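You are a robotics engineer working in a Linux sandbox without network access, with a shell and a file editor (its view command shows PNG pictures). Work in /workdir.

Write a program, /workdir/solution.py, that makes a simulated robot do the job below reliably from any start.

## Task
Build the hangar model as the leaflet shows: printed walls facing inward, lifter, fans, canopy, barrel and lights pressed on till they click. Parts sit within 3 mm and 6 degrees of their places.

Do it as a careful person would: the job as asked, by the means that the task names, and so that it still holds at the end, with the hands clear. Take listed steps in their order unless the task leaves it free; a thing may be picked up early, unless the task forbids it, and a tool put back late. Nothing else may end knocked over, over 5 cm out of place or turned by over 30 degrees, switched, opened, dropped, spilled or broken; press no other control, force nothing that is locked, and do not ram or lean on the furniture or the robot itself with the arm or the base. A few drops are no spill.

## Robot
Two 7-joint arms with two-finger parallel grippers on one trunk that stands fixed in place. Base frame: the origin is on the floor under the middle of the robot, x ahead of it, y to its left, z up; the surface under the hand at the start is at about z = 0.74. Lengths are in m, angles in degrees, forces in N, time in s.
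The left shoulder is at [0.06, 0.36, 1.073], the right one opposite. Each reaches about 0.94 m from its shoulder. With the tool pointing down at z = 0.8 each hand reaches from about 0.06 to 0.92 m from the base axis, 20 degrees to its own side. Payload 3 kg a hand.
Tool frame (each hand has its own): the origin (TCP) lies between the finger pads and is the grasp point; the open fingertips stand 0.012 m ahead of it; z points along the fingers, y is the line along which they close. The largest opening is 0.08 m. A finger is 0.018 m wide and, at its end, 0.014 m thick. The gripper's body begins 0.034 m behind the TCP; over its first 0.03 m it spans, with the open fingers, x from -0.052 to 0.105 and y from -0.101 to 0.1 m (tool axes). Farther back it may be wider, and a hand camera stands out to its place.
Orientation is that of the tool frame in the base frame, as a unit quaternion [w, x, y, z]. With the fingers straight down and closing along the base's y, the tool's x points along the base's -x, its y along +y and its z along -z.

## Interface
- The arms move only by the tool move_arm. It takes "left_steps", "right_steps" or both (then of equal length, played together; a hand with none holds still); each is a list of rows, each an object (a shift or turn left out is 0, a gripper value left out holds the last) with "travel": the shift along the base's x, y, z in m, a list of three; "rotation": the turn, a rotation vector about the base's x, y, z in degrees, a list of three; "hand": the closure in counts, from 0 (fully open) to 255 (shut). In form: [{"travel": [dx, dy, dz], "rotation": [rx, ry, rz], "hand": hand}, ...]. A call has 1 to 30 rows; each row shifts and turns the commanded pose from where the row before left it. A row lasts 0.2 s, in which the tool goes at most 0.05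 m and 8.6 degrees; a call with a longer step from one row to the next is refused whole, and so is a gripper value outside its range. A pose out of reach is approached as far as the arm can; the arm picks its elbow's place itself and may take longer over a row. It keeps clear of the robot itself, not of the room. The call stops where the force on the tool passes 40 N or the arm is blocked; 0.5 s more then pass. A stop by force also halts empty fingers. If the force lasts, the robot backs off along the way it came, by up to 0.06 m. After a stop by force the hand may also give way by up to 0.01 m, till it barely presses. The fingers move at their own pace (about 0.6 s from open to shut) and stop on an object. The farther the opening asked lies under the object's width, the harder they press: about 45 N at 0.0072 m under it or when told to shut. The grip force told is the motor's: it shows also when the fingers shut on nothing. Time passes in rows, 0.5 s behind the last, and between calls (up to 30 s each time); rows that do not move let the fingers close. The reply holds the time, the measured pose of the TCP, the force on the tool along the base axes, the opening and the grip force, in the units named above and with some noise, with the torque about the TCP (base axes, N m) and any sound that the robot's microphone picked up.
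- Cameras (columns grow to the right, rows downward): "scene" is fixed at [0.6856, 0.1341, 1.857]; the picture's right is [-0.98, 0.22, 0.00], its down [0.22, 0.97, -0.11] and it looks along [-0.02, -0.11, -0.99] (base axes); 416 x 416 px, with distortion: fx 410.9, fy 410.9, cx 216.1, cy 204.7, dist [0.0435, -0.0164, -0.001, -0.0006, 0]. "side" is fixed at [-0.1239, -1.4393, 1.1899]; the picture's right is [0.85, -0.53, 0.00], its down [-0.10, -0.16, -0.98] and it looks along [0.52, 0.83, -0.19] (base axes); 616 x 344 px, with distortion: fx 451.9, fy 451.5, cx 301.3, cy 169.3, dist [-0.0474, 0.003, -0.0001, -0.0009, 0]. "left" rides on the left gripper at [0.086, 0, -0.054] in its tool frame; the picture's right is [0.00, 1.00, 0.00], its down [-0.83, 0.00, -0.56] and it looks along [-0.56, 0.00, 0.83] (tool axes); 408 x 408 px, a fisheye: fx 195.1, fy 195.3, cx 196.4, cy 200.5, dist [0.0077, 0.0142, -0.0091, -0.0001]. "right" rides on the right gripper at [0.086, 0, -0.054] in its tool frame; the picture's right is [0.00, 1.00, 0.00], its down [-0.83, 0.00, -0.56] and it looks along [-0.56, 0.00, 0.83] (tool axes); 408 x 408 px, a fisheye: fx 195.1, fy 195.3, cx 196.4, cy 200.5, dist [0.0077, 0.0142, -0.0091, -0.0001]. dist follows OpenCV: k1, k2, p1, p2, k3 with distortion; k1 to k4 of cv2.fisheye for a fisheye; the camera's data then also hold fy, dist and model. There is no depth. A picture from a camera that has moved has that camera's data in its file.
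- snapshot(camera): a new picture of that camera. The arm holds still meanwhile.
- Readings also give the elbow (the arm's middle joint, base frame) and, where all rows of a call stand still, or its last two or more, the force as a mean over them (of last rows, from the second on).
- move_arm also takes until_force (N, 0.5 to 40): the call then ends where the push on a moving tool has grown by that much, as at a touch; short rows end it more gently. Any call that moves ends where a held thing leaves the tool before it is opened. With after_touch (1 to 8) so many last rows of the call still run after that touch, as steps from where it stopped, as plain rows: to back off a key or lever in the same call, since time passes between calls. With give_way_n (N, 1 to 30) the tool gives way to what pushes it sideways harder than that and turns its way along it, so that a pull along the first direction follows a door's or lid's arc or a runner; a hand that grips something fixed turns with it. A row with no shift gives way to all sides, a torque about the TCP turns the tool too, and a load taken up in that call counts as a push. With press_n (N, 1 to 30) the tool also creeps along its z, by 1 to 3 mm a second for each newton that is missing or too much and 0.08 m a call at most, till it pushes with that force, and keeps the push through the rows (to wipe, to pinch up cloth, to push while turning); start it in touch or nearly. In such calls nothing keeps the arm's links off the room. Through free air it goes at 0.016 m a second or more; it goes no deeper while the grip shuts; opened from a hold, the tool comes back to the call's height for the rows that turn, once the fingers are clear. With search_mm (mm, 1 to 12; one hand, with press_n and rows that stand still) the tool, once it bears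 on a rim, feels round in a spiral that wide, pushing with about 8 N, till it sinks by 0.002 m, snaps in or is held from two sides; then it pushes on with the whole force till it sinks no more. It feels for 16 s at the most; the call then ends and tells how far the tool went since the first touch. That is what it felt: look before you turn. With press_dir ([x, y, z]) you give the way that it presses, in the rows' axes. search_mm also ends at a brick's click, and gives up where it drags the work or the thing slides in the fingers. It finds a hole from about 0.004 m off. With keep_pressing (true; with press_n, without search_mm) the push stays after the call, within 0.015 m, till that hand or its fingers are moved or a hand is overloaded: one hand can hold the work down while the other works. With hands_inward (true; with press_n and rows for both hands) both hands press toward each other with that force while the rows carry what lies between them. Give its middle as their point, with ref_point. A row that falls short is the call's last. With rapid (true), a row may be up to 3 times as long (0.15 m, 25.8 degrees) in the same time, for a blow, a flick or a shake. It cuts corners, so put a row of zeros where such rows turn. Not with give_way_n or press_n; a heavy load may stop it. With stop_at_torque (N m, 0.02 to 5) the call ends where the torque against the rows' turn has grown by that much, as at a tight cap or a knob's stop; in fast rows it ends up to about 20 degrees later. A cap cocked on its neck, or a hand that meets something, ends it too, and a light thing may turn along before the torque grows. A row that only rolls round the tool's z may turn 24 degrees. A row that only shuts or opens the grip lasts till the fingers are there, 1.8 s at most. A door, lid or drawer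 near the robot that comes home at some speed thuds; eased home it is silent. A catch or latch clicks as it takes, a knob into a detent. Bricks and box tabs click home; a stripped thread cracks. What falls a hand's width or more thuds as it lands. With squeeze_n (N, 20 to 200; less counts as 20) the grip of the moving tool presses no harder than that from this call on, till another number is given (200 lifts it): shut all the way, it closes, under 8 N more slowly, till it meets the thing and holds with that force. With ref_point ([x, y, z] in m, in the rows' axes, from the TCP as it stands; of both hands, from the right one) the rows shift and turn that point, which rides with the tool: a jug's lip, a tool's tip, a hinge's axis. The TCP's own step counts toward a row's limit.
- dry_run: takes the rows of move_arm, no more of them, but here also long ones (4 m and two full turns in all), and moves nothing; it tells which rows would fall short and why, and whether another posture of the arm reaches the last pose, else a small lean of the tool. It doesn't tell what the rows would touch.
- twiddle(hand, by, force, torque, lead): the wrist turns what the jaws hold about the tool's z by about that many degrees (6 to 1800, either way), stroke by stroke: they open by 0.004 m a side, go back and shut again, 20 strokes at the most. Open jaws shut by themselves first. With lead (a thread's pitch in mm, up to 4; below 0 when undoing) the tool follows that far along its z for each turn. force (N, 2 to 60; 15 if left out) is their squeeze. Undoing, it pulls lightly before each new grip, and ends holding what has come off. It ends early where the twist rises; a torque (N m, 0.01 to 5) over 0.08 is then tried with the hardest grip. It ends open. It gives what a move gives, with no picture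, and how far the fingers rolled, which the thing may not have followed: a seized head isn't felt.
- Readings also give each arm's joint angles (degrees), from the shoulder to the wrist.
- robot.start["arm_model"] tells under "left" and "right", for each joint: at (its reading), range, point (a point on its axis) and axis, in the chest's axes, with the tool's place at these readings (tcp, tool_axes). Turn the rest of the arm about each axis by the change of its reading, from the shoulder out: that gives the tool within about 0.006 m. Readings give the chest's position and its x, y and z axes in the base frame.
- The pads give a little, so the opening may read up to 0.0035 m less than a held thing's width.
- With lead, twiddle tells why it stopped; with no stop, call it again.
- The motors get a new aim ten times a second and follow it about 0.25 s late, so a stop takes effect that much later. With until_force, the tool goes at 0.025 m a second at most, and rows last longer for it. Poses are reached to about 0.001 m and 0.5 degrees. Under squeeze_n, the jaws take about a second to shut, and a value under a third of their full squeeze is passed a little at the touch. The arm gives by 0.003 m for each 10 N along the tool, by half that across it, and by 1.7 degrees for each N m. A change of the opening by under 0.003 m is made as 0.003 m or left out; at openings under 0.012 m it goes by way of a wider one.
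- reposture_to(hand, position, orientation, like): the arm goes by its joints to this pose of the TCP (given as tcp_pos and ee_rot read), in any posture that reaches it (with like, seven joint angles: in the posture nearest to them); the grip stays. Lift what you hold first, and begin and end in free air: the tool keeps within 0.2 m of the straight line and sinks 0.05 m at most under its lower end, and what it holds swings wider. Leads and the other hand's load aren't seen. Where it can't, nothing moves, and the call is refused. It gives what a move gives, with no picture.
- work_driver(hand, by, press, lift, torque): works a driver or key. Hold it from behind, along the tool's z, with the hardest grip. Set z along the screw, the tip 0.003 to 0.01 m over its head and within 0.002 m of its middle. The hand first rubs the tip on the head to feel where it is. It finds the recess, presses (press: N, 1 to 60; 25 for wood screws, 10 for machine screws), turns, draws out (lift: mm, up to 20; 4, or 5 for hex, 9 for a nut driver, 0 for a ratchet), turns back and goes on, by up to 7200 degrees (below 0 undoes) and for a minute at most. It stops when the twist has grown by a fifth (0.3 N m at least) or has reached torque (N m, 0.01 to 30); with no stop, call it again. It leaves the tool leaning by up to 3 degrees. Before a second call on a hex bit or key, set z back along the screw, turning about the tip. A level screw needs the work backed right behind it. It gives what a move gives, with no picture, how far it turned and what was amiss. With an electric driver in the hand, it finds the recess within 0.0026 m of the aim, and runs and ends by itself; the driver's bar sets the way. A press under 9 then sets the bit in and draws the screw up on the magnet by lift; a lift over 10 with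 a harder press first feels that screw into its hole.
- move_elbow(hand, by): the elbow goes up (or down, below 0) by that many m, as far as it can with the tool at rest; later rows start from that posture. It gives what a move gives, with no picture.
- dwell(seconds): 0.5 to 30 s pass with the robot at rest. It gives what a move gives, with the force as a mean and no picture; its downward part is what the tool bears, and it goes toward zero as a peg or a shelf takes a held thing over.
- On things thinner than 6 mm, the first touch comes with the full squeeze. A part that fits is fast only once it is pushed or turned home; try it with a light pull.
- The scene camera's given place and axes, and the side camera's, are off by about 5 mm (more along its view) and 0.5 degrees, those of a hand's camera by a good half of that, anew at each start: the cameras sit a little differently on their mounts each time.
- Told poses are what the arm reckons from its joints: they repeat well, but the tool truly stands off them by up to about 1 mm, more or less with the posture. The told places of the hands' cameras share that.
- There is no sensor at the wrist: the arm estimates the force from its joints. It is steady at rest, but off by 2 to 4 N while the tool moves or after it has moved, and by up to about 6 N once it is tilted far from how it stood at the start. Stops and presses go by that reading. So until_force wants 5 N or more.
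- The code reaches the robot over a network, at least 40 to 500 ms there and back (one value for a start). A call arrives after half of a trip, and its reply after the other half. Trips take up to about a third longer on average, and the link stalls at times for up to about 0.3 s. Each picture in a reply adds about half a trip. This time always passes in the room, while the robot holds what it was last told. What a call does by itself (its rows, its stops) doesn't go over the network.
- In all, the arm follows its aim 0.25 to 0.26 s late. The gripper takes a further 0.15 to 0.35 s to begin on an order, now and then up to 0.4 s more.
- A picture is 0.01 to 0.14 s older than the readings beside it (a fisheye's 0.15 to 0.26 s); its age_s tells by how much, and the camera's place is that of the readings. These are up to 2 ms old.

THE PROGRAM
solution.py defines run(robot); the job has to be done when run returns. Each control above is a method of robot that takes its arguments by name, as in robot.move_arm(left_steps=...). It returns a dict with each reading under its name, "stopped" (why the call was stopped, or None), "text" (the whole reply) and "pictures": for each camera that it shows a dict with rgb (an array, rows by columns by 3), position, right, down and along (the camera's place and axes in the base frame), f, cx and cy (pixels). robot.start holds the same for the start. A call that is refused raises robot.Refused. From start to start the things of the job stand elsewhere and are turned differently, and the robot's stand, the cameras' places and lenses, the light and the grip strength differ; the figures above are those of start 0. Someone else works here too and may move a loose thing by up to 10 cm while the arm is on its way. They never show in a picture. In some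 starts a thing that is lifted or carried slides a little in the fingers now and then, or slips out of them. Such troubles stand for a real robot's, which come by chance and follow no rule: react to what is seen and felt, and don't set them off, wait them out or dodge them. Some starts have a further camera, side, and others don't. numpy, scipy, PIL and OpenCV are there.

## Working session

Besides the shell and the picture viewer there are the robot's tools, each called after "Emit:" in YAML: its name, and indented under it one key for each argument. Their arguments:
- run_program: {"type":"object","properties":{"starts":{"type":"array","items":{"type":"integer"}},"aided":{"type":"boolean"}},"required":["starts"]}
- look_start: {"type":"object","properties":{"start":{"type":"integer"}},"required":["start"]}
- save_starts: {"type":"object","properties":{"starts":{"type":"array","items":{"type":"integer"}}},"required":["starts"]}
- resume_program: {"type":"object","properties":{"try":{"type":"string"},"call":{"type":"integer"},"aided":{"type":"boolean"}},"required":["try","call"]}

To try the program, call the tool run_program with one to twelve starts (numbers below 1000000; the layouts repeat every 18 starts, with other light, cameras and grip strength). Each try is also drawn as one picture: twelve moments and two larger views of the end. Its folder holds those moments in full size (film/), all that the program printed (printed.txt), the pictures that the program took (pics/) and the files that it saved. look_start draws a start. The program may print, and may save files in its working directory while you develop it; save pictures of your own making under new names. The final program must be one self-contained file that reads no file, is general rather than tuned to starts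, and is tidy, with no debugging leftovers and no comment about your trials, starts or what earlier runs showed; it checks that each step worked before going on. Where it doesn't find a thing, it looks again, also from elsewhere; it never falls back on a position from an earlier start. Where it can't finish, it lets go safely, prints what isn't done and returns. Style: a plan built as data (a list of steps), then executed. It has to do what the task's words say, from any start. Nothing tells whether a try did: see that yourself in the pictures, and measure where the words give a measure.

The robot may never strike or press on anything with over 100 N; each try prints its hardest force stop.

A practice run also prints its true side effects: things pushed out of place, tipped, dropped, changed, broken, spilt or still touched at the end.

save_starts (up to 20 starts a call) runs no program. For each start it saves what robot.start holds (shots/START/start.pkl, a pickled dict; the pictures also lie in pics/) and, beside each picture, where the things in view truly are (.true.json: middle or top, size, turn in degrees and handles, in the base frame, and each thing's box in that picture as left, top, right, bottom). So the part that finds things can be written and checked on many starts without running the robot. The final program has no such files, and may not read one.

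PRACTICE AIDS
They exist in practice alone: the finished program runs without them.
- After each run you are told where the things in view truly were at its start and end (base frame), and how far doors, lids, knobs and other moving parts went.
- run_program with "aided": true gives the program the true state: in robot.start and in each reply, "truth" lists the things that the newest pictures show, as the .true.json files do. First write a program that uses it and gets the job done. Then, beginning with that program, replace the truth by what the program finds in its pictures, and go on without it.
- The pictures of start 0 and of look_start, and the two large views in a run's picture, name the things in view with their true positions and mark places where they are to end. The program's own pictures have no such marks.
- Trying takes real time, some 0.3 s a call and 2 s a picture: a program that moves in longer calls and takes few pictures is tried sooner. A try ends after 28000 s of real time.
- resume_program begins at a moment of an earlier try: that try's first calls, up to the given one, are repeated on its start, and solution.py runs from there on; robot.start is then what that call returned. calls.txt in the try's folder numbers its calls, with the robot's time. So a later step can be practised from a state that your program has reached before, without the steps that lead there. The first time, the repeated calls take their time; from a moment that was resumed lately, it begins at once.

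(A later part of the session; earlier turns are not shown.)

View /workdir/runs/045_start163/film.png

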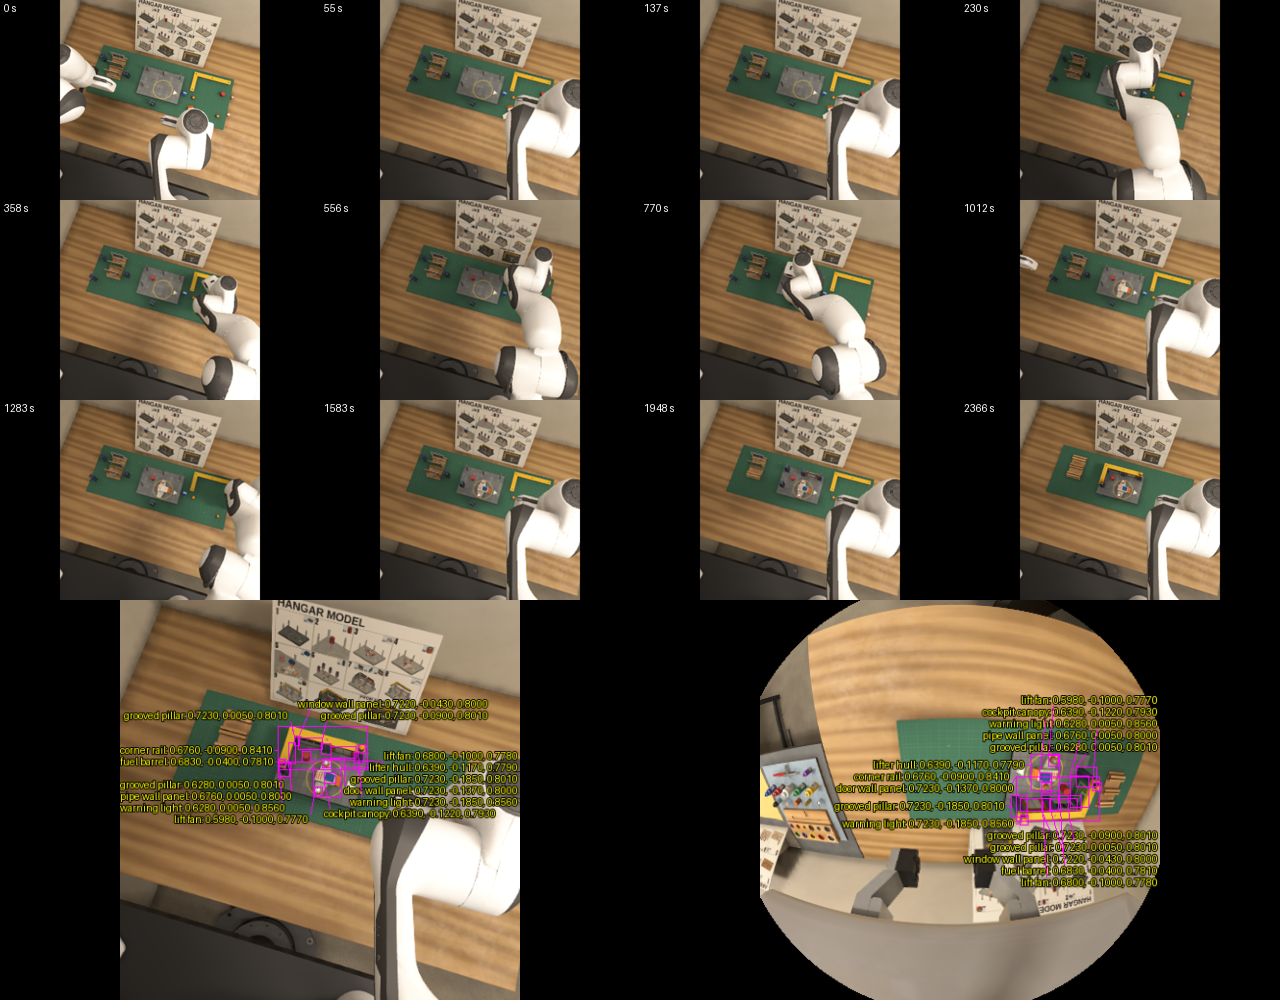

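```bash
cd /workdir && cat src/p8_build.py
```

```text
# ---------------------------------------------------------------- the plan

@dataclass
class Step:
    """A part's place on the base (mm), and how far above it the part meets its pin, post or groove.

    A part that has to click has pins: for each, the point along its top where a fingertip may push it home."""
    kind: Kind
    at: tuple = (0, 0, 0)
    lead: float = 0
    yaw: float = 0
    pins: tuple = ()
    action: str = "carry"

    @property
    def place(self):
        return pose(np.array(self.at) * MM) @ turn(Z, self.yaw)


PLAN = [
    Step(BARREL, (-50, 20, 0), 8, pins=(0,)),
    Step(HULL, (27.5, -24, 0), 8, pins=(-24, 4)),
    Step(FAN, (10, 17, 5), 8, pins=(0,)),
    Step(FAN, (10, -65, 5), 8, pins=(0,)),
    Step(CANOPY, (32, -24, 20), 8, pins=(-3, 6)),
    Step(BASE, action="draw_nearer"),
    Step(PILLAR, (-95, -35, 0), 89),
    Step(PILLAR, (-95, 60, 0), 89),
    Step(PILLAR, (0, 60, 0), 89),
    Step(PILLAR, (95, 60, 0), 89),
    Step(DOOR_WALL, (47.5, 60, 0), 70),
    Step(PIPE_WALL, (-95, 12.5, 0), 70, yaw=90),
    Step(WINDOW_WALL, (-47.5, 60, 0), 70),
    Step(BASE, action="square_pillars"),
    Step(RAIL, (0, 12.5, 70), 19),
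    Step(LIGHT, (95, 60, 80), 9, pins=(0,)),
    Step(LIGHT, (-95, -35, 80), 9, pins=(0,)),
]

# Tool poses over the base: ahead, height, yaw and pitch. Camera places over the table: ahead and outward.
CALIBRATION_POSES = [(0, 0.9, -20, 0), (0, 0.93, -25, 30), (-0.06, 0.9, -110, 0), (-0.11, 0.9, -25, -20),
                     (-0.07, 0.9, 60, 0)]
SWEEPS = [[(-0.25, 0.12), (-0.1, 0.17), (0.06, 0.19), (0.06, 0.39), (-0.1, 0.39), (-0.25, 0.36)],
          [(-0.34, 0.05), (-0.34, 0.29), (-0.17, 0.46), (0, 0.46), (0.12, 0.3), (-0.03, 0.27), (-0.05, 0.1)]]


# ---------------------------------------------------------------- doing it

class Builder:
    def __init__(self, robot):
        self.arms = [Arm(robot, hand) for hand in HANDS]
        self.bench, self.searches, self.doubts, self.flaws = None, 0, [], []

    # ---- getting about

    def outline(self, arm):
        points = [BODY_POINTS, finger_points(arm.opening)]
        return np.vstack(points + ([apply(arm.grasp, arm.load.kind.shape.skin)] if arm.load else []))

    def clear_heights(self, arm, poses, ground=0):
        """For each tool pose: the height from which on it keeps well clear of everything, and above that ground."""
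        relief, outline = self.bench.relief(arm.load), self.outline(arm)
        bodies = (np.vstack([apply(T, outline), arm.joint_points(T)]) for T in poses)
        return np.array([T[2, 3] + max(0.014 - relief.clearance(body, 15), ground - body[:, 2].min())
                         for T, body in zip(poses, bodies)])

    def lifted(self, arm, T):
        return raised(T, self.clear_heights(arm, [T])[0])

    def route(self, arm, goal):
        """A way that rises, crosses at a clear height and sinks toward the goal: straight, or nearer the arm's home."""
        ground = TALLEST_PART * (np.linalg.norm((goal - arm.aim)[:2, 3]) > 0.03)
        inward = [shifted(T, (arm.home - T)[:3, 3] * (0.6, 0.6, 0)) for T in (arm.aim, goal)]
        upright = [tool_pose(T[:3, 3], arm.posture(T)[2]) for T in inward]
        for stops in ([arm.aim, *middle, goal] for middle in ([], upright, inward)):
            path = [arm.aim] + [T for A, B in zip(stops, stops[1:]) for T in arm.between(A, B, 0.012, 5)]
            height = self.clear_heights(arm, path, ground).max()
            route = [raised(T, height) for T in stops] + [self.lifted(arm, goal)]
            if height < arm.home[2, 3] and arm.can_follow(route):
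                return route
        return None

    def rest(self, but=None):
        for arm in self.arms:
            if arm is not but and gap(arm.aim, arm.home)[0] > 0.02:
                arm.move(*self.route(arm, arm.home) or [raised(arm.aim, 0.95)])
                arm.straighten()

    def go(self, arm, goal):
        """Goes clear of everything to the goal; the last stretch down it feels its way."""
        self.rest(but=arm)
        route = self.route(arm, goal) or self.rest() or self.route(arm, goal)
        if not route:
            raise Trouble(f"the {arm.hand} arm has no clear way")
        arm.move(*route)
        drop = (route[-1] - goal)[2, 3]
        if drop > MM and arm.feel(-Z * drop, 12, 5 * MM):
            raise Trouble("something is in the way")

    def look_from(self, arm, eye, turned=0):
        """Takes a picture from as near that place as reach and room allow, looking outward unless turned."""
        eye = np.minimum(eye, (np.inf, arm.chain.fence - 0.025, np.inf))
        way, yaw = unit((arm.home[:3, 3] - eye) * (1, 1, 0)), heading(eye - arm.shoulder) - turned * arm.side
        for retreat, pitch in itertools.product(np.arange(0, 0.5, 0.02), (0, 15, -15)):
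            wish = tool_pose(eye + way * retreat, yaw, pitch) @ pose(-arm.mount[:3, 3])
            if arm.strain(wish[None])[0] < np.inf and arm.posture(wish)[0] < WRIST_REACH - 0.01:
                T = self.lifted(arm, wish)
                if (T - wish)[2, 3] < 0.12 and arm.at_ease(T):
                    self.go(arm, T)
                    break
        return arm.look()

    def nearest_arm(self, point):
        return min(self.arms, key=lambda arm: np.linalg.norm(point - arm.shoulder))

    # ---- looking

    def spot_base(self, arm):
        for x, y in ((0.68, 0.05), (0.76, 0.12), (0.58, -0.05), (0.7, 0.3)):
            arm.move(tool_pose((x, y * arm.side, 0.97), -20 * arm.side))
            base = find_base(arm.look())
            if base is not None:
                return base
        raise Trouble("the base isn't to be seen")

    def calibrate(self, arm):
        base, views = self.bench.base.pose, []
        for ahead, z, yaw, pitch in CALIBRATION_POSES:
            arm.move(tool_pose((base[0, 3] + ahead, base[1, 3] + 0.02 * arm.side, z), yaw * arm.side, pitch))
            views.append(arm.look())
        found = calibrate(views, base)
        if not found:
            raise Trouble("the views of the base don't agree")
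        arm.mount, self.bench.base.pose = arm.mount @ found[0], found[1]
        plate = apply(found[1], BASE.shape.skin[BASE.shape.paint == "grey"])
        arm.grey = np.median(np.vstack([view.colours(plate) for view in views]), 0)
        for view in views:
            view.pose, view.grey = view.tool @ arm.mount, arm.grey
        return views

    def sweep(self, arm, places):
        return [self.look_from(arm, self.bench.middle + (x, y * arm.side, 0.22)) for x, y in places]

    def survey(self):
        """Finds the base, calibrates both cameras on it and takes stock of the table. After trouble it starts over."""
        left, right = self.arms
        right.move(right.home)
        for tries_left in (2, 1, 0):
            self.bench, views = Bench(self.spot_base(left)), []
            try:
                for arm in self.arms:
                    arm.chain.fence = self.bench.middle[1] + TABLE_HALF_WIDTH - LINK_RADIUS
                    views += self.calibrate(arm)[::2] + self.sweep(arm, SWEEPS[0])
                    self.rest()
                self.take_stock(views)
                if self.bench.missing():
                    self.search()
                return
            except SETBACKS:
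                if not tries_left:
                    raise
                self.rest()

    def take_stock(self, views):
        """Notes what the views show, and looks closely at what may be a missing part."""
        for hunch in itertools.islice(filter(self.bench.lacks, self.bench.find_missing(views)), 4):
            if self.bench.follow(hunch, self.views_of(hunch)) and self.bench.lacks(hunch):
                self.bench.parts.append(hunch)

    def search(self):
        """Looks over the table from other places than the last time."""
        self.searches += 1
        places, views = SWEEPS[self.searches % len(SWEEPS)], []
        for arm in self.arms:
            arm.grip(FULL_OPENING)
            views += self.sweep(arm, places)
        self.take_stock(views)

    def look_at_base(self):
        arm = self.nearest_arm(self.bench.base.pose[:3, 3])
        for offset in ((-0.08, 0, 0.22), (-0.02, -0.08, 0.22), (-0.12, 0.08, 0.22)):
            base = find_base(self.look_from(arm, self.bench.base.pose[:3, 3] + offset), self.bench.base.pose)
            if base is not None:
                return self.bench.move(self.bench.base, base)
        raise Trouble("the base isn't to be seen")

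    def views_of(self, thing):
        """Pictures from two sides and from above. They show an end of a lying part, and a turned wall's print."""
        arm = self.nearest_arm(thing.centre)
        arm.grip(FULL_OPENING)
        back, first = heading(arm.shoulder - thing.centre), 55
        if abs(thing.pose[2, 2]) < 0.7 and thing.kind not in WALLS:
            first = wrapped(2 * (heading(thing.pose[:3, 2]) - back)) / 2
        above = thing.centre + Z * (0.1 + 0.6 * thing.kind.shape.radius)
        sides = [turn(Z, back + angle)[:3, 0] * 0.085 for angle in (first, first - np.copysign(110, first))]
        views = [self.look_from(arm, above + side) for side in sides]
        averted = thing.kind in WALLS and thing.pose[:3, 1] @ turn(Z, back)[:3, 0] > 0.4
        return views + [self.look_from(arm, above - thing.pose[:3, 1] * (0.08, 0.08, 0) * averted, 160 * averted)]

    def study(self, part):
        """Looks closely at a loose part, following it if it has moved. One that isn't there counts as missing."""
        for _ in range(3):
            views, was = self.views_of(part), Thing(part.kind, part.pose)
            if not self.bench.follow(part, views):
                break
            turned_round = part.kind in WALLS and part.pose[:3, 1] @ was.pose[:3, 1] < 0
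            if np.linalg.norm(part.centre - was.centre) < 0.02 and not turned_round:
                return self.bench.review(views, part)
        self.bench.forget(part)
        raise Trouble(f"the {part.kind.name} isn't where it was")

    # ---- choosing

    def planner(self, part, goal, *without):
        relief = self.bench.relief(part, *without)
        return Planner(self.arms, relief, self.bench.floor, part.kind, goal, self.doubts)

    def plan(self, part, goal, method):
        """What that method of the planner proposes, checked for reach; None if there is nothing."""
        for _ in range(8):
            transfer = method(self.planner(part, goal), part.pose)
            if transfer.cost == np.inf:
                break
            arm, tools = transfer.pick.arm, [transfer.pick.tool, transfer.place.tool]
            self.rest(but=arm)
            failed = [T for T in tools if not arm.can_reach(arm.home, T)]
            self.doubts += [(arm, T, np.inf if failed else RETRY_COST) for T in failed or tools]
            if not failed:
                return transfer
        return None

    def put_aside(self, part, goal):
        self.study(part)
        transfer = self.plan(part, goal, Planner.aside)
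        if transfer:
            self.pick(part, transfer.pick)
            self.set_down(transfer.place)
        return bool(transfer)

    def make_room(self, part, goal):
        """Puts aside a loose part that is in the hand's way, or else drags the part into the open."""
        others = [p for p in self.bench.parts if p is not part and not p.built and p.kind not in WALLS]
        for other in sorted(others, key=lambda p: np.linalg.norm(p.centre - part.centre)):
            ends = np.vstack([part.centre, goal[..., :3, 3]])
            distance = np.linalg.norm(other.centre - ends, axis=1).min() - other.kind.shape.radius
            if distance < 0.12 and self.planner(part, goal, other).next_transfer(part.pose).cost < np.inf:
                if self.put_aside(other, goal):
                    return
        stroke = self.plan(part, goal, Planner.drag)
        if not stroke:
            raise Trouble(f"there is no way to take the {part.kind.name}")
        self.drag(part, stroke)

    # ---- taking and setting down

    def drag(self, part, stroke):
        arm, low = stroke.pick.arm, stroke.pick.hold.low
        arm.grip(0)
        self.go(arm, shifted(stroke.pick.tool, Z * 0.02))
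        if arm.feel(-Z * (0.023 if low else 0.028), 6, 2 * MM) or low:
            arm.move(shifted(arm.aim, Z * (1.3 if low else -1.5) * MM))
            arm.feel((stroke.place.tool - stroke.pick.tool)[:3, 3], 25 if low else 15, 4 * MM)
            part.pose = shifted(part.pose, (arm.tool - stroke.pick.tool)[:3, 3] * (1, 1, 0))
        self.let_go(arm, 0)

    def resting_pose(self, part, T, views):
        """Measures the part under the hand, unless something hides it. Two views also tell its height.

        A standing wall shows only its edge, so lengthwise it is kept near where it was seen from the side."""
        shape, bench = part.kind.shape, self.bench
        views = [view.behind(bench.covers(part)) for view in views if bench.in_sight(part, view)]
        if not views:
            return T
        rests, along = resting(shape, T, 3 if len(views) > 1 else 1), np.cross(Z, T[:3, 1]) * (part.kind in WALLS)

        def prior(S):
            return np.r_[rests(S), along @ (S - T)[:3, 3] / (0.4 * MM)]

        fits = [fit_edges(views, shape, shifted(T, way * 2 * MM), prior) for way in (0, X, -X, Y, -Y)]
        seen, share = max(fits, key=lambda fit: fit[1] + 0.08 * (fit is fits[0]))
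        if share < PART_SHARE or gap(seen, T)[0] > 4.5 * MM or not bench.shows(part, seen, views[-1:]):
            raise Trouble(f"the {part.kind.name} isn't where it was")
        return seen @ turn(Z, np.degrees(twist_between(seen, T)[5]) * (part.kind.fold == ROUND))

    def take(self, part, stance):
        """Shuts the fingers on the part. Gives its pose in the tool's axes."""
        arm, grasp = stance.arm, stance.hold.grasp
        arm.grip(stance.opening)
        self.go(arm, self.lifted(arm, shifted(stance.tool, Z * 0.04)))
        above = arm.look()
        T = self.resting_pose(part, stance.part, [above])
        tool = T @ inverse(grasp)
        miss, back = (tool - arm.tool)[:3, 3], unit(Z - tool[2, 1] * tool[:3, 1])
        arm.ease(shifted(arm.aim, miss - back * miss[2] / back[2]), shifted(arm.aim, miss + back * 3 * MM))
        arm.move(shifted(tool, (arm.aim - arm.tool)[:3, 3]), travel=2 * MM)
        if stance.hold.low and arm.feel(-Z * 5 * MM, travel=0.6 * MM):
            arm.move(shifted(arm.aim, -Z * 1.5 * MM))
        part.pose = self.resting_pose(part, T, [above, arm.look()])
        slip = twist_between(arm.tool, part.pose @ inverse(grasp)) * BETWEEN_PADS
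        arm.grip(0)
        if not -4.5 * MM < arm.opening - stance.hold.width < 1.5 * MM or arm.opening < 1 * MM:
            arm.grip(stance.opening)
            raise Trouble(f"the fingers missed the {part.kind.name}")
        return nudged(np.eye(4), slip) @ grasp

    def pick(self, part, stance):
        arm = stance.arm
        arm.grasp = arm.first_grasp = self.take(part, stance)
        arm.load, arm.source = part, stance
        arm.move(shifted(arm.aim, Z * 0.025), travel=8 * MM)

    def let_go(self, arm, opening):
        if arm.load:
            arm.load.pose, arm.load = arm.tool @ arm.grasp, None
        arm.grip(opening)
        arm.move(shifted(arm.aim, Z * 0.048), travel=0.012)

    def set_down(self, stance):
        """Sets the part in the hand down gently. A wall goes back into its slot, or has to stand plumb."""
        arm, wall = stance.arm, stance.arm.load.kind in WALLS
        lead = SLOT_DEPTH * (wall and any(gap(slot, stance.part)[0] < 0.04 for slot in self.bench.slots))
        self.go(arm, shifted(stance.part @ inverse(arm.grasp), Z * (lead + 0.02)))
        self.sight_load(arm, arm.look())
        tool = stance.part @ inverse(arm.grasp)
        if wall:
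            arm.ease(pose(arm.aim[:3, 3], tool[:3, :3]))
        if lead:
            self.slide_in(arm, stance.part, lead)
        else:
            arm.feel(Z * ((tool - arm.tool)[2, 3] - 1 * MM), 6)
        self.let_go(arm, stance.opening)

    # ---- fitting

    def sight_load(self, arm, view):
        """Measures how the part sits in the fingers, where it may have slid or swung. Tells whether it shows.

        A wall held by its faces shows only its edge, which tells nothing of a swing."""
        shape, view = arm.load.kind.shape, view.behind(self.bench.covers(arm.load))

        def fitted(slide, swing, slack):
            tool = shifted(view.tool, -Z * slide * MM) @ turn(Y, swing)
            spread = np.array([0.3 * MM * slack, 0.2 * MM, 0.5 * MM * slack, 0.002, 0.02 * slack, 0.002])
            return fit_edges([view], shape, tool @ arm.first_grasp,
                             lambda S: twist_between(tool, S @ inverse(arm.first_grasp)) / spread)[0]

        edge_on = arm.load.kind in WALLS and not arm.source.hold.low
        moves = list(itertools.product(range(-6, 16, 3), [0] if edge_on else range(-16, 17, 8)))
        poses = [fitted(0, 0, 0.4)] + [fitted(*move, 0.8) for move in moves]
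        agreeing, total = np.transpose([crosswise_support(view, shape, T) for T in poses])
        shares = agreeing / (np.maximum(total, total[0]) + 10)
        best = np.argmax(shares - np.r_[0, 0.15 + 0.007 * np.abs(moves)[:, 1]])
        if shares[best] > HELD_SHARE:
            arm.grasp = inverse(view.tool) @ poses[best]
        return shares[best] > HELD_SHARE

    def sight(self, arm, support):
        """Measures the part in the hand and what it goes onto in one picture. A leaning hand may not see the holder."""
        view, part = arm.look(), arm.load
        if not self.sight_load(arm, view):
            raise Trouble(f"the {part.kind.name} has shifted in the fingers")
        seen = self.bench.measure(support, [view.behind([(part.kind.shape, view.tool @ arm.grasp)])], part)
        if support is self.bench.base and not seen:
            raise Trouble("the base isn't where it was")

    def slide_in(self, arm, seat, lead, pins=0):
        """Lowers the part onto its post or into its groove, or presses it onto so many pins. Tells whether it is in.

        On two pins a part jams easily, so there it is rocked under the push."""
        def short():
            return (arm.tool @ arm.grasp - seat)[2, 3]

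        arm.clicks = 0
        arm.settle(shifted(seat @ inverse(arm.grasp), Z * (lead + 2 * MM)), arm.grasp[:3, 3])
        arm.feel(-Z * (short() + 8 * MM), travel=max(1 * MM, short() / 24))
        if not pins:
            if 2.5 * MM < short() < lead - 8 * MM:
                arm.press(8)
            return short() < min(0.4 * lead, 8 * MM)
        for force in PRESS_FORCES:
            if not arm.clicks and 0 < short() < lead - 0.5 * MM:
                arm.press(force, pins - 1, seat[:3, 1])
        if not arm.clicks:
            self.sight_load(arm, arm.look())
        return bool(arm.clicks) or short() < lead - 1.5 * MM

    def insert(self, stance, support, lead, pokes, pins=0):
        """Puts the part in the hand onto the base or into the holder, and lets go of it."""
        arm, part, place = stance.arm, stance.arm.load, inverse(support.pose) @ stance.part

        def over(height):
            return shifted(support.pose @ place @ inverse(arm.grasp), Z * (lead + height))

        self.go(arm, over(0.022))
        for poke in pokes:
            self.sight(arm, support)
            arm.ease(over(0.018), over(8 * MM))
            self.sight(arm, support)
            if self.slide_in(arm, support.pose @ place @ poke, lead, pins):
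                break
            arm.move(raised(arm.aim, over(0.018)[2, 3]), travel=5 * MM)
        else:
            raise Trouble(f"the {part.kind.name} doesn't go home")
        self.let_go(arm, stance.opening)
        part.pose = support.pose @ place

    def fit(self, step, stance):
        arm, part = stance.arm, stance.arm.load
        self.insert(stance, self.bench.base, step.lead * MM, POKES, len(step.pins))
        view, part.built = arm.look(), True
        self.bench.measure(self.bench.base, [view])
        if arm.clicks or any(self.press_home(part, x) for x in 2 * step.pins):
            return
        part.built = False
        if not (self.bench.shows(part, part.pose, [view]) or self.bench.shows(part, part.pose, self.views_of(part))):
            raise Trouble(f"the {part.kind.name} doesn't sit in its place")
        part.built = True
        if step.pins:
            self.flaws.append(f"the {part.kind.name} hasn't clicked")

    def press_home(self, part, x):
        """Presses with shut fingertips on the part's top, so far (mm) from its middle. Tells whether it clicked."""
        top = part.kind.shape.solids[0 if part.kind is HULL else -1].corners[:, 2].max()
        stance = self.planner(part, part.pose).push(apply(part.pose, (x * MM, 0, top)))
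        arm = stance.arm
        if not arm:
            return False
        arm.clicks = 0
        arm.grip(0)
        self.go(arm, shifted(stance.tool, Z * 0.025))
        arm.ease(shifted(arm.aim, (stance.tool - arm.tool)[:3, 3] + Z * 0.018))
        if arm.feel(-Z * 0.027):
            arm.press(FINGERTIP_FORCE, 3, part.pose[:3, 1])
        arm.move(shifted(arm.aim, Z * 0.04), travel=0.01)
        self.bench.measure(self.bench.base, [arm.look()])
        return bool(arm.clicks)

    # ---- the steps

    def carry(self, step):
        """Brings a part one stage on toward the step's place. Tells whether it now sits there."""
        if not self.bench.loose(step.kind):
            self.search()
        goal = self.bench.base.pose @ step.place
        part = min(self.bench.loose(step.kind), default=None, key=lambda p: self.planner(p, goal).direct(p.pose).cost)
        if not part:
            raise Trouble(f"no {step.kind.name} is to be seen")
        self.study(part)
        fallen = part.kind in WALLS and not part.upright
        if fallen:  # It is first stood in the holder again.
            self.bench.follow_holder(self.views_of(self.bench.holder))
            goal = self.bench.free_slots(part)
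        transfer = self.plan(part, goal, Planner.next_transfer)
        if not transfer:
            self.make_room(part, goal)
            return False
        self.pick(part, transfer.pick)
        if not transfer.final:
            self.set_down(transfer.place)
        elif fallen:
            self.insert(transfer.place, self.bench.holder, SLOT_DEPTH + 2 * MM, SLOT_POKES)
        else:
            self.fit(step, transfer.place)
        return part.built

    def draw_nearer(self, _):
        """Slides the base a little toward the robot by a post if a wall's place is out of reach otherwise."""
        bench, base = self.bench, self.bench.base
        trips = [np.array([tool_pose(T[:3, 3] + Z * 0.06) for T in (wall.pose, base.pose @ step.place)])
                 for step in PLAN if step.kind in WALLS for wall in bench.loose(step.kind)]
        stretches = np.array([[arm.posture(trip)[0].max() for arm in self.arms] for trip in trips] + [[0, 0]])
        shift = (bench.middle - X * BASE_SHIFT - base.pose[:3, 3]) * (1, 1, 0)
        if stretches.min(1).max() < WRIST_REACH + 0.02 or np.linalg.norm(shift) < 8 * MM:
            return True
        goal = shifted(base.pose, shift)
        taken = Relief(bench.middle, [Thing(BASE, goal)])
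        for part in bench.parts:
            if not part.built and taken.clearance(apply(part.pose, part.kind.shape.skin), 15) < -3 * MM:
                return not self.put_aside(part, goal)
        transfer = self.plan(base, goal, Planner.direct)
        if transfer:
            arm = transfer.pick.arm
            grasp = self.take(base, transfer.pick)
            arm.feel(shift, 20, 3 * MM)
            bench.move(base, arm.tool @ grasp)
            self.let_go(arm, transfer.place.opening)
            self.look_at_base()
        return not transfer

    def twist_of(self, pillar):
        arm = self.nearest_arm(pillar.centre)
        arm.grip(FULL_OPENING)
        view = self.look_from(arm, pillar.centre + Z * 0.14)
        self.bench.measure(self.bench.base, [view])
        return self.bench.twist(pillar, view)

    def square_pillars(self, _):
        """Shuts the fingers on each pillar that a wall has turned on its post, which sets it square again."""
        for pillar in [part for part in self.bench.parts if part.kind is PILLAR]:
            twist = self.twist_of(pillar)
            transfer = twist > 2.5 and self.plan(pillar, pillar.pose, Planner.direct)
            if transfer:
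                arm, opening = transfer.pick.arm, transfer.pick.opening
                arm.grip(opening)
                self.go(arm, transfer.pick.tool)
                arm.grip(0)
                self.let_go(arm, opening)
                twist = self.twist_of(pillar)
            if twist > TOLERANCE[1]:
                self.flaws.append("a pillar stands turned")
        return True

    def free_hands(self):
        """Puts back what a hand still holds, notes where a lost part fell, and takes the hands home."""
        for arm in self.arms:
            if arm.load and arm.opening < 0.4 * arm.source.hold.width:
                arm.load.pose = self.bench.floor.lowered(arm.load.kind.shape.corners, arm.tool @ arm.grasp)
                arm.load = None
            lift = (self.lifted(arm, arm.aim) - arm.aim)[2, 3]
            if lift:
                arm.move(shifted(arm.aim, Z * min(lift + 0.01, 0.15)), travel=8 * MM)
            if arm.load:
                self.set_down(arm.source)
        self.rest()

    def give_up(self):
        """Lowers what a hand still holds onto whatever is under it and lets go."""
        for arm in self.arms:
            with contextlib.suppress(Trouble):
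                if arm.load:
                    arm.feel(Z * (TABLE_Z - arm.aim[2, 3]), 6, 4 * MM)
                    self.let_go(arm, arm.source.opening)

    def do(self, step):
        """Tells whether the step got done. After trouble it starts again from what is then to be seen."""
        self.doubts, trouble = [], None
        for _ in range(CARRIES):
            try:
                self.free_hands()
                if trouble:
                    self.look_at_base()
                    trouble = None
                if getattr(self, step.action)(step):
                    return True
            except SETBACKS as caught:
                trouble = caught
        self.flaws.append(str(trouble or f"the {step.kind.name} didn't get to its place"))
        return False


# Offsets from the measured place at which a part is tried in turn. A wall is put into a slot corner first.
POKES = [pose((x * MM, y * MM, 0)) @ turn(Z, yaw) for x, y, yaw in
         [(0, 0, 0), (0, 0, 0), (1.3, 0, 0), (-1.3, 0, 0), (0, 1.1, 0), (0, -1.1, 0), (0, 0, 0.6), (0, 0, -0.6)]]
SLOT_POKES = [swung(pose(Y * y * 0.3 * MM), Y * np.radians(3), DOOR_WALL.shape.centre)
              for y in sorted(range(-6, 7), key=abs)]
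BETWEEN_PADS = np.array([1, 0, 1, 0, 1, 0])
PRESS_FORCES, FINGERTIP_FORCE = (14, 21, 28), 30
SLOT_DEPTH = 14 * MM
BASE_SHIFT = 0.042
TALLEST_PART = TABLE_Z + 0.095
CARRIES, RETRY_COST = 24, 0.5


def run(robot):
    builder, left = Builder(robot), PLAN
    try:
        builder.survey()
        left = list(itertools.dropwhile(builder.do, PLAN))
        builder.free_hands()
    except SETBACKS as trouble:
        builder.flaws.append(str(trouble))
        builder.give_up()
    undone = [f"the {step.kind.name} isn't fitted" for step in left if step.kind is not BASE] + builder.flaws
    print("Not done: " + "; ".join(undone) if undone else "The hangar is built.")
```

```bash
cd /workdir && ls runs/045_start161/pics | head -5; ls runs/045_start161/pics | wc -l; ls runs/045_start163/pics | wc -l; cat runs/045_start161/pics/$(ls runs/045_start161/pics | grep json | sed -n 60p) | head -c 700; echo; cat src/z_debug.py | head -150
```

```text
000_left.json
000_left.png
000_right.json
000_right.png
000_scene.json
370
588
{"position": [0.3399, -0.0192, 0.8163], "right": [0.8595, 0.5111, 0.0025], "down": [0.421, -0.7107, 0.5636], "along": [0.2899, -0.4834, -0.826], "f": 195.1, "cx": 196.4, "cy": 200.5, "fy": 195.3, "dist": [0.0077, 0.0142, -0.0091, -0.0001], "model": "fisheye", "age_s": 0.189}


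# ================= development only
import pickle, time, traceback, sys, io
np.set_printoptions(precision=2, suppress=True, linewidth=200)
RESUME = None
ONLY = globals().get("ONLY")
DROP = globals().get("DROP")
LOG, VIEWS, DBG = [], [], dict(calls=0, truth=None, clock=0, depth=0)
KINDS = {k.name: k for k in [MAT, BASE, LEAFLET, HOLDER, *WALLS, *KIT]}
SHAPES = {**{k.name: k.shape for k in KINDS.values()}, "post": POST_SHAPE, "palm": PALM, "f1": FINGERS[1], "f2": FINGERS[-1]}
def log(*a): LOG.append("#%d %s" % (DBG["calls"], "  " * DBG["depth"]) + " ".join(str(x) for x in a))
def P(T): return "(%.1f %.1f %.1f y%.1f t%.1f)" % (*T[:3, 3] / MM, heading(T[:3, 0]), np.degrees(np.arccos(np.clip(abs(T[2, 2]), -1, 1))))
def TW(A, B): t = twist_between(A, B); return "[%.2f %.2f %.2f | %.2f %.2f %.2f]" % (*t[:3] / MM, *np.degrees(t[3:]))
def S(x):
    if isinstance(x, np.ndarray): return P(x) if x.shape == (4, 4) else "poses" if x.ndim > 2 else str(x / MM)
    if isinstance(x, Arm): return x.hand
    if isinstance(x, Thing): return x.kind.name + P(x.pose)
    if isinstance(x, Step): return x.kind.name + str(x.at)
    if isinstance(x, Kind): return x.name
    if isinstance(x, Stance): return "%s%s c%.1f op%.0f" % (x.arm.hand, P(x.tool), x.cost, x.opening / MM) if x.arm else "none"
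    if isinstance(x, Transfer): return "T%.1f %s > %s %s" % (x.cost, S(x.pick), S(x.place), x.final) if x.pick else "NONE"
    if isinstance(x, View): return "v%d" % x.n
    if isinstance(x, (list, tuple)): return "[" + " ".join(S(y) for y in x[:6]) + "]"
    if callable(x): return x.__name__
    if isinstance(x, float): return "%.4g" % x
    return str(x)
class Pk(pickle.Pickler):
    def persistent_id(self, o):
        if isinstance(o, Kind): return ("kind", o.name)
        if isinstance(o, Shape): return ("shape", next(n for n, s in SHAPES.items() if s is o))
        if isinstance(o, Spy): return ("robot", 0)
        if isinstance(o, type) and o.__name__ in globals() and o.__module__ == __name__: return ("class", o.__name__)
def dump(o, path):
    with open(path, "wb") as f: Pk(f).dump(o)
def load(path, robot=None):
    class Un(pickle.Unpickler):
        def persistent_load(self, p): return {"kind": KINDS, "shape": SHAPES, "robot": {0: robot}, "class": globals()}[p[0]][p[1]]
    return Un(open(path, "rb")).load()
def _vstate(v):
    d = {k: x for k, x in v.__dict__.items() if k not in ("rgb", "evidences")}; return d
def _vset(v, d):
    v.__dict__.update(d); v.evidences = {}
    v.rgb = cv2.GaussianBlur(np.float32(cv2.imdecode(d["png"], 1)), (0, 0), 0.7)
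View.__getstate__, View.__setstate__ = _vstate, _vset
def _vcopy(v): w = View.__new__(View); w.__dict__.update(v.__dict__); return w
View.__copy__ = _vcopy
class Spy:
    def __init__(self, robot): self._r = robot; self.start = robot.start; self.Refused = robot.Refused
    def __getattr__(self, name):
        def call(**kw):
            r = getattr(self._r, name)(**kw); DBG["calls"] += 1
            if name == "snapshot": DBG["truth"] = r.get("truth"); DBG["pic"] = r["pictures"][kw["camera"]]
            elif name == "dry_run":
                if "fall short" in r["text"]: log("dry", r["text"][:200])
            else:
                h = kw.get("hand") or ("left" if "left_steps" in kw else "right"); rows = kw.get(h + "_steps", []); DBG["clock"] = r["clock"]
                d = np.sum([x.get("travel", [0, 0, 0]) for x in rows], 0) / MM
                log(".", h[0], name[:4], len(rows), d, *[f"{k}={v}" for k, v in kw.items() if "steps" not in k], *["hand=%d" % x["hand"] for x in rows[:1] if "hand" in x], "->", np.array(r[h + "_tcp_pos"]) / MM,
                    "F", r[h + "_ft_force"], "op%.1f" % (r[h + "_opening"] / MM), "ELBOW%s" % r[h + "_elbow"] if abs(r[h + "_elbow"][1]) > 0.42 or r[h + "_elbow"][2] < 1.03 else "", r.get("heard") or "", (r["stopped"] or "")[:110])
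            return r
        return call
def trace(cls, name):
    f = getattr(cls, name, None)
    if f is None: return
    def g(self, *a, **k):
        log(name, *map(S, a)); DBG["depth"] += 1; t0 = time.process_time()
        try: r = f(self, *a, **k)
        except Trouble as e:
            if not getattr(e, "told", 0):
                e.told = 1; log("TROUBLE", e); DBG.get("said") == str(e) or print("#%d trouble: %s" % (DBG["calls"], str(e)[:90])); DBG["said"] = str(e); dump(DBG["builder"], "trouble%d.pkl" % DBG["calls"])
            raise
        except ValueError: log(traceback.format_exc()); print("#%d VALUEERROR" % DBG["calls"]); raise
        finally: DBG["depth"] -= 1
        if r is not None: log("=", S(r), "%.1fs" % (time.process_time() - t0))
        return r
    setattr(cls, name, g)
_look = Arm.look
def look(self, *a):
    v = _look(self, *a); v.n, v.call, v.truth, v.hand = len(VIEWS), DBG["calls"], DBG["truth"], self.hand
    v.png = cv2.imencode(".png", np.uint8(DBG["pic"]["rgb"]))[1]; v.tag = sys._getframe(1).f_code.co_name
    b = DBG["builder"].bench; v.things = [(t.kind, t.pose.copy(), t.built) for t in b.things(self.load)] if b else []
    v.held = (self.load.kind, self.grasp.copy()) if self.load else None
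    VIEWS.append(_vstate(v)); log("look v%d" % v.n); return v
Arm.look = look
_fit = fit_edges
def fit_edges(views, shape, T, *a, **k):
    R, share = _fit(views, shape, T, *a, **k); who = sys._getframe(1).f_code.co_name
    if DBG.get("builder") and who not in ("judged", "refits", "resting_pose", "fitted", "<listcomp>", "<genexpr>", "calibrate", "find_base", "fallen_fits", "follow_wall", "sighting"):
        log("fit", who, next((n for n, s in SHAPES.items() if s is shape), "?"), P(R), TW(T, R), "%.2f" % share)
    return R, share
for _n in "carry square_pillars resting_pose twist_of press_home draw_nearer put_aside survey search study plan pick set_down fit insert let_go calibrate free_hands slide_in make_room drag look_at_base".split(): trace(Builder, _n)
for _n in "follow find_missing shows".split(): trace(Bench, _n)
_sl = Builder.sight_load
def sight_load(self, arm, view, *a):
    g = arm.grasp; r = _sl(self, arm, view, *a); log("load v%d" % view.n, TW(inverse(g), inverse(arm.grasp)), r); return r
Builder.sight_load = sight_load
_init = Builder.__init__
def init(self, robot):
    DBG["builder"] = self
    if RESUME:
        self.__dict__.update(load("/workdir/" + RESUME, robot).__dict__); self.survey = lambda: None
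        DBG["calls"] = int(RESUME.split("_")[-1][:-4])
        del PLAN[:int(RESUME.split("state")[1].split("_")[0])]
    else: _init(self, robot)
    if ONLY: PLAN[:] = [ALL[k] for k in ONLY]
    if DROP == "others":
        rng = np.random.default_rng(int(1e4 * sum(robot.start["left_tcp_pos"]) + robot.start["pictures"]["scene"]["rgb"].sum()))
        globals()["DROP"] = {int(k): rng.uniform(0.3, 0.85) for k in rng.choice([0, 1, 2, 3, 4, 6, 7, 8, 9, 14, 15, 16], 5, replace=False)}
        print("drops", {k: round(f, 2) for k, f in sorted(DROP.items())})
    if DROP in ("random", "one"):
        rng = np.random.default_rng(int(1e4 * sum(robot.start["left_tcp_pos"]) + robot.start["pictures"]["scene"]["rgb"].sum()))
        globals()["DROP"] = {k.name: (rng.uniform(0.05, 0.85), 0) for k in (WALLS if DROP == "random" else [WALLS[rng.integers(3)]])}
Builder.__init__ = init
_do, ALL = Builder.do, list(PLAN)
def do(self, step):
    self.__dict__.pop("survey", None)
    k = next(i for i, s in enumerate(ALL) if s is step); dump(self, "state%d_%d.pkl" % (k, DBG["calls"]))
    if k == 0: log("PARTS", *["\n      " + S(t) for t in self.bench.things()])
    log("STEP", k, S(step), "clock %.0f" % DBG["clock"]); return _do(self, step) or bool(ONLY)
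Builder.do = do
_fit2 = Builder.fit
def fit2(self, step, stance):
    k = next(i for i, s in enumerate(ALL) if s is step)
    if DROP and k in DROP:
        f, arm = DROP.pop(k), stance.arm; self.rest(but=arm)
        route = self.route(arm, shifted(stance.tool, Z * (step.lead * MM + 0.022))) or [arm.aim]
        ps = arm.path(route, 0.01); d = np.cumsum([0] + [np.linalg.norm((A - B)[:2, 3]) for A, B in zip(ps, ps[1:])])
        j = int(np.searchsorted(d, f * d[-1])); arm.move(*ps[:j:3], ps[j])
        arm.grip(min(arm.opening + 0.016, 0.08)); arm.grip(0); log("DROPPED"); print("#%d dropped %s" % (DBG["calls"], step.kind.name)); raise Trouble("dropped")
    if DROP and step.kind.name in DROP:
        f, dz = DROP.pop(step.kind.name); arm = stance.arm
        A, B = raised(arm.aim, 0.93 + dz), raised(stance.tool, 0.93 + dz); ps = arm.between(A, B, 0.003)
        arm.move(A, ps[int(f * (len(ps) - 1))]); arm.grip(0.02); arm.grip(0); log("DROPPED"); raise Trouble("dropped")
    return _fit2(self, step, stance)
Builder.fit = fit2
_run = run
def run(robot):
    t0 = time.time()
    try: _run(Spy(robot))
    except Exception: log(traceback.format_exc()); print(traceback.format_exc()[-250:])
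    finally:
        open("log.txt", "w").write("\n".join(LOG)); [dump(VIEWS[k:k + 100], "views%s.pkl" % (k // 100 or "")) for k in range(0, len(VIEWS), 100)]
        if DBG.get("builder"): dump(DBG["builder"], "end.pkl")
        print("calls", DBG["calls"], "views", len(VIEWS), "clock", DBG["clock"], "real %.0f cpu %.0f" % (time.time() - t0, time.process_time()))
```

```bash
cd /workdir && grep -n "clicks" src/p*.py | head -20; sed -n '/    def press(/,/^    def [a-z_]*(/p' src/p*.py | head -50
```

```text
src/p5_arm.py:74:        self.clicks = 0
src/p5_arm.py:161:        self.clicks += any(word in str(self.reply.get("heard")) for word in ("snap", "click"))
src/p5_arm.py:222:            if not self.clicks:
src/p8_build.py:375:        arm.clicks = 0
src/p8_build.py:383:            if not arm.clicks and 0 < short() < lead - 0.5 * MM:
src/p8_build.py:385:        if not arm.clicks:
src/p8_build.py:387:        return bool(arm.clicks) or short() < lead - 1.5 * MM
src/p8_build.py:414:        if arm.clicks or any(self.press_home(part, x) for x in 2 * step.pins):
src/p8_build.py:430:        arm.clicks = 0
src/p8_build.py:438:        return bool(arm.clicks)
    def press(self, force, rocks=0, axis=Y):
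        """Pushes down, giving way sideways; rocks so often about the axis unless there is a click; eases off."""
        def push(newtons, angles=6 * (0,)):
            poses = [swung(self.aim, axis * np.radians(angle), self.aim[:3, 3]) for angle in angles]
            self.send(poses, press_n=newtons, press_dir=[0, 0, -1], give_way_n=2)

        push(force)
        for _ in range(rocks):
            if not self.clicks:
                push(force, (1, 2, 3, 3, 2, 1, 0, -1, -2, -3, -3, -2, -1, 0))
        push(3)
        self.aim = self.tool

    def grip(self, opening):
```

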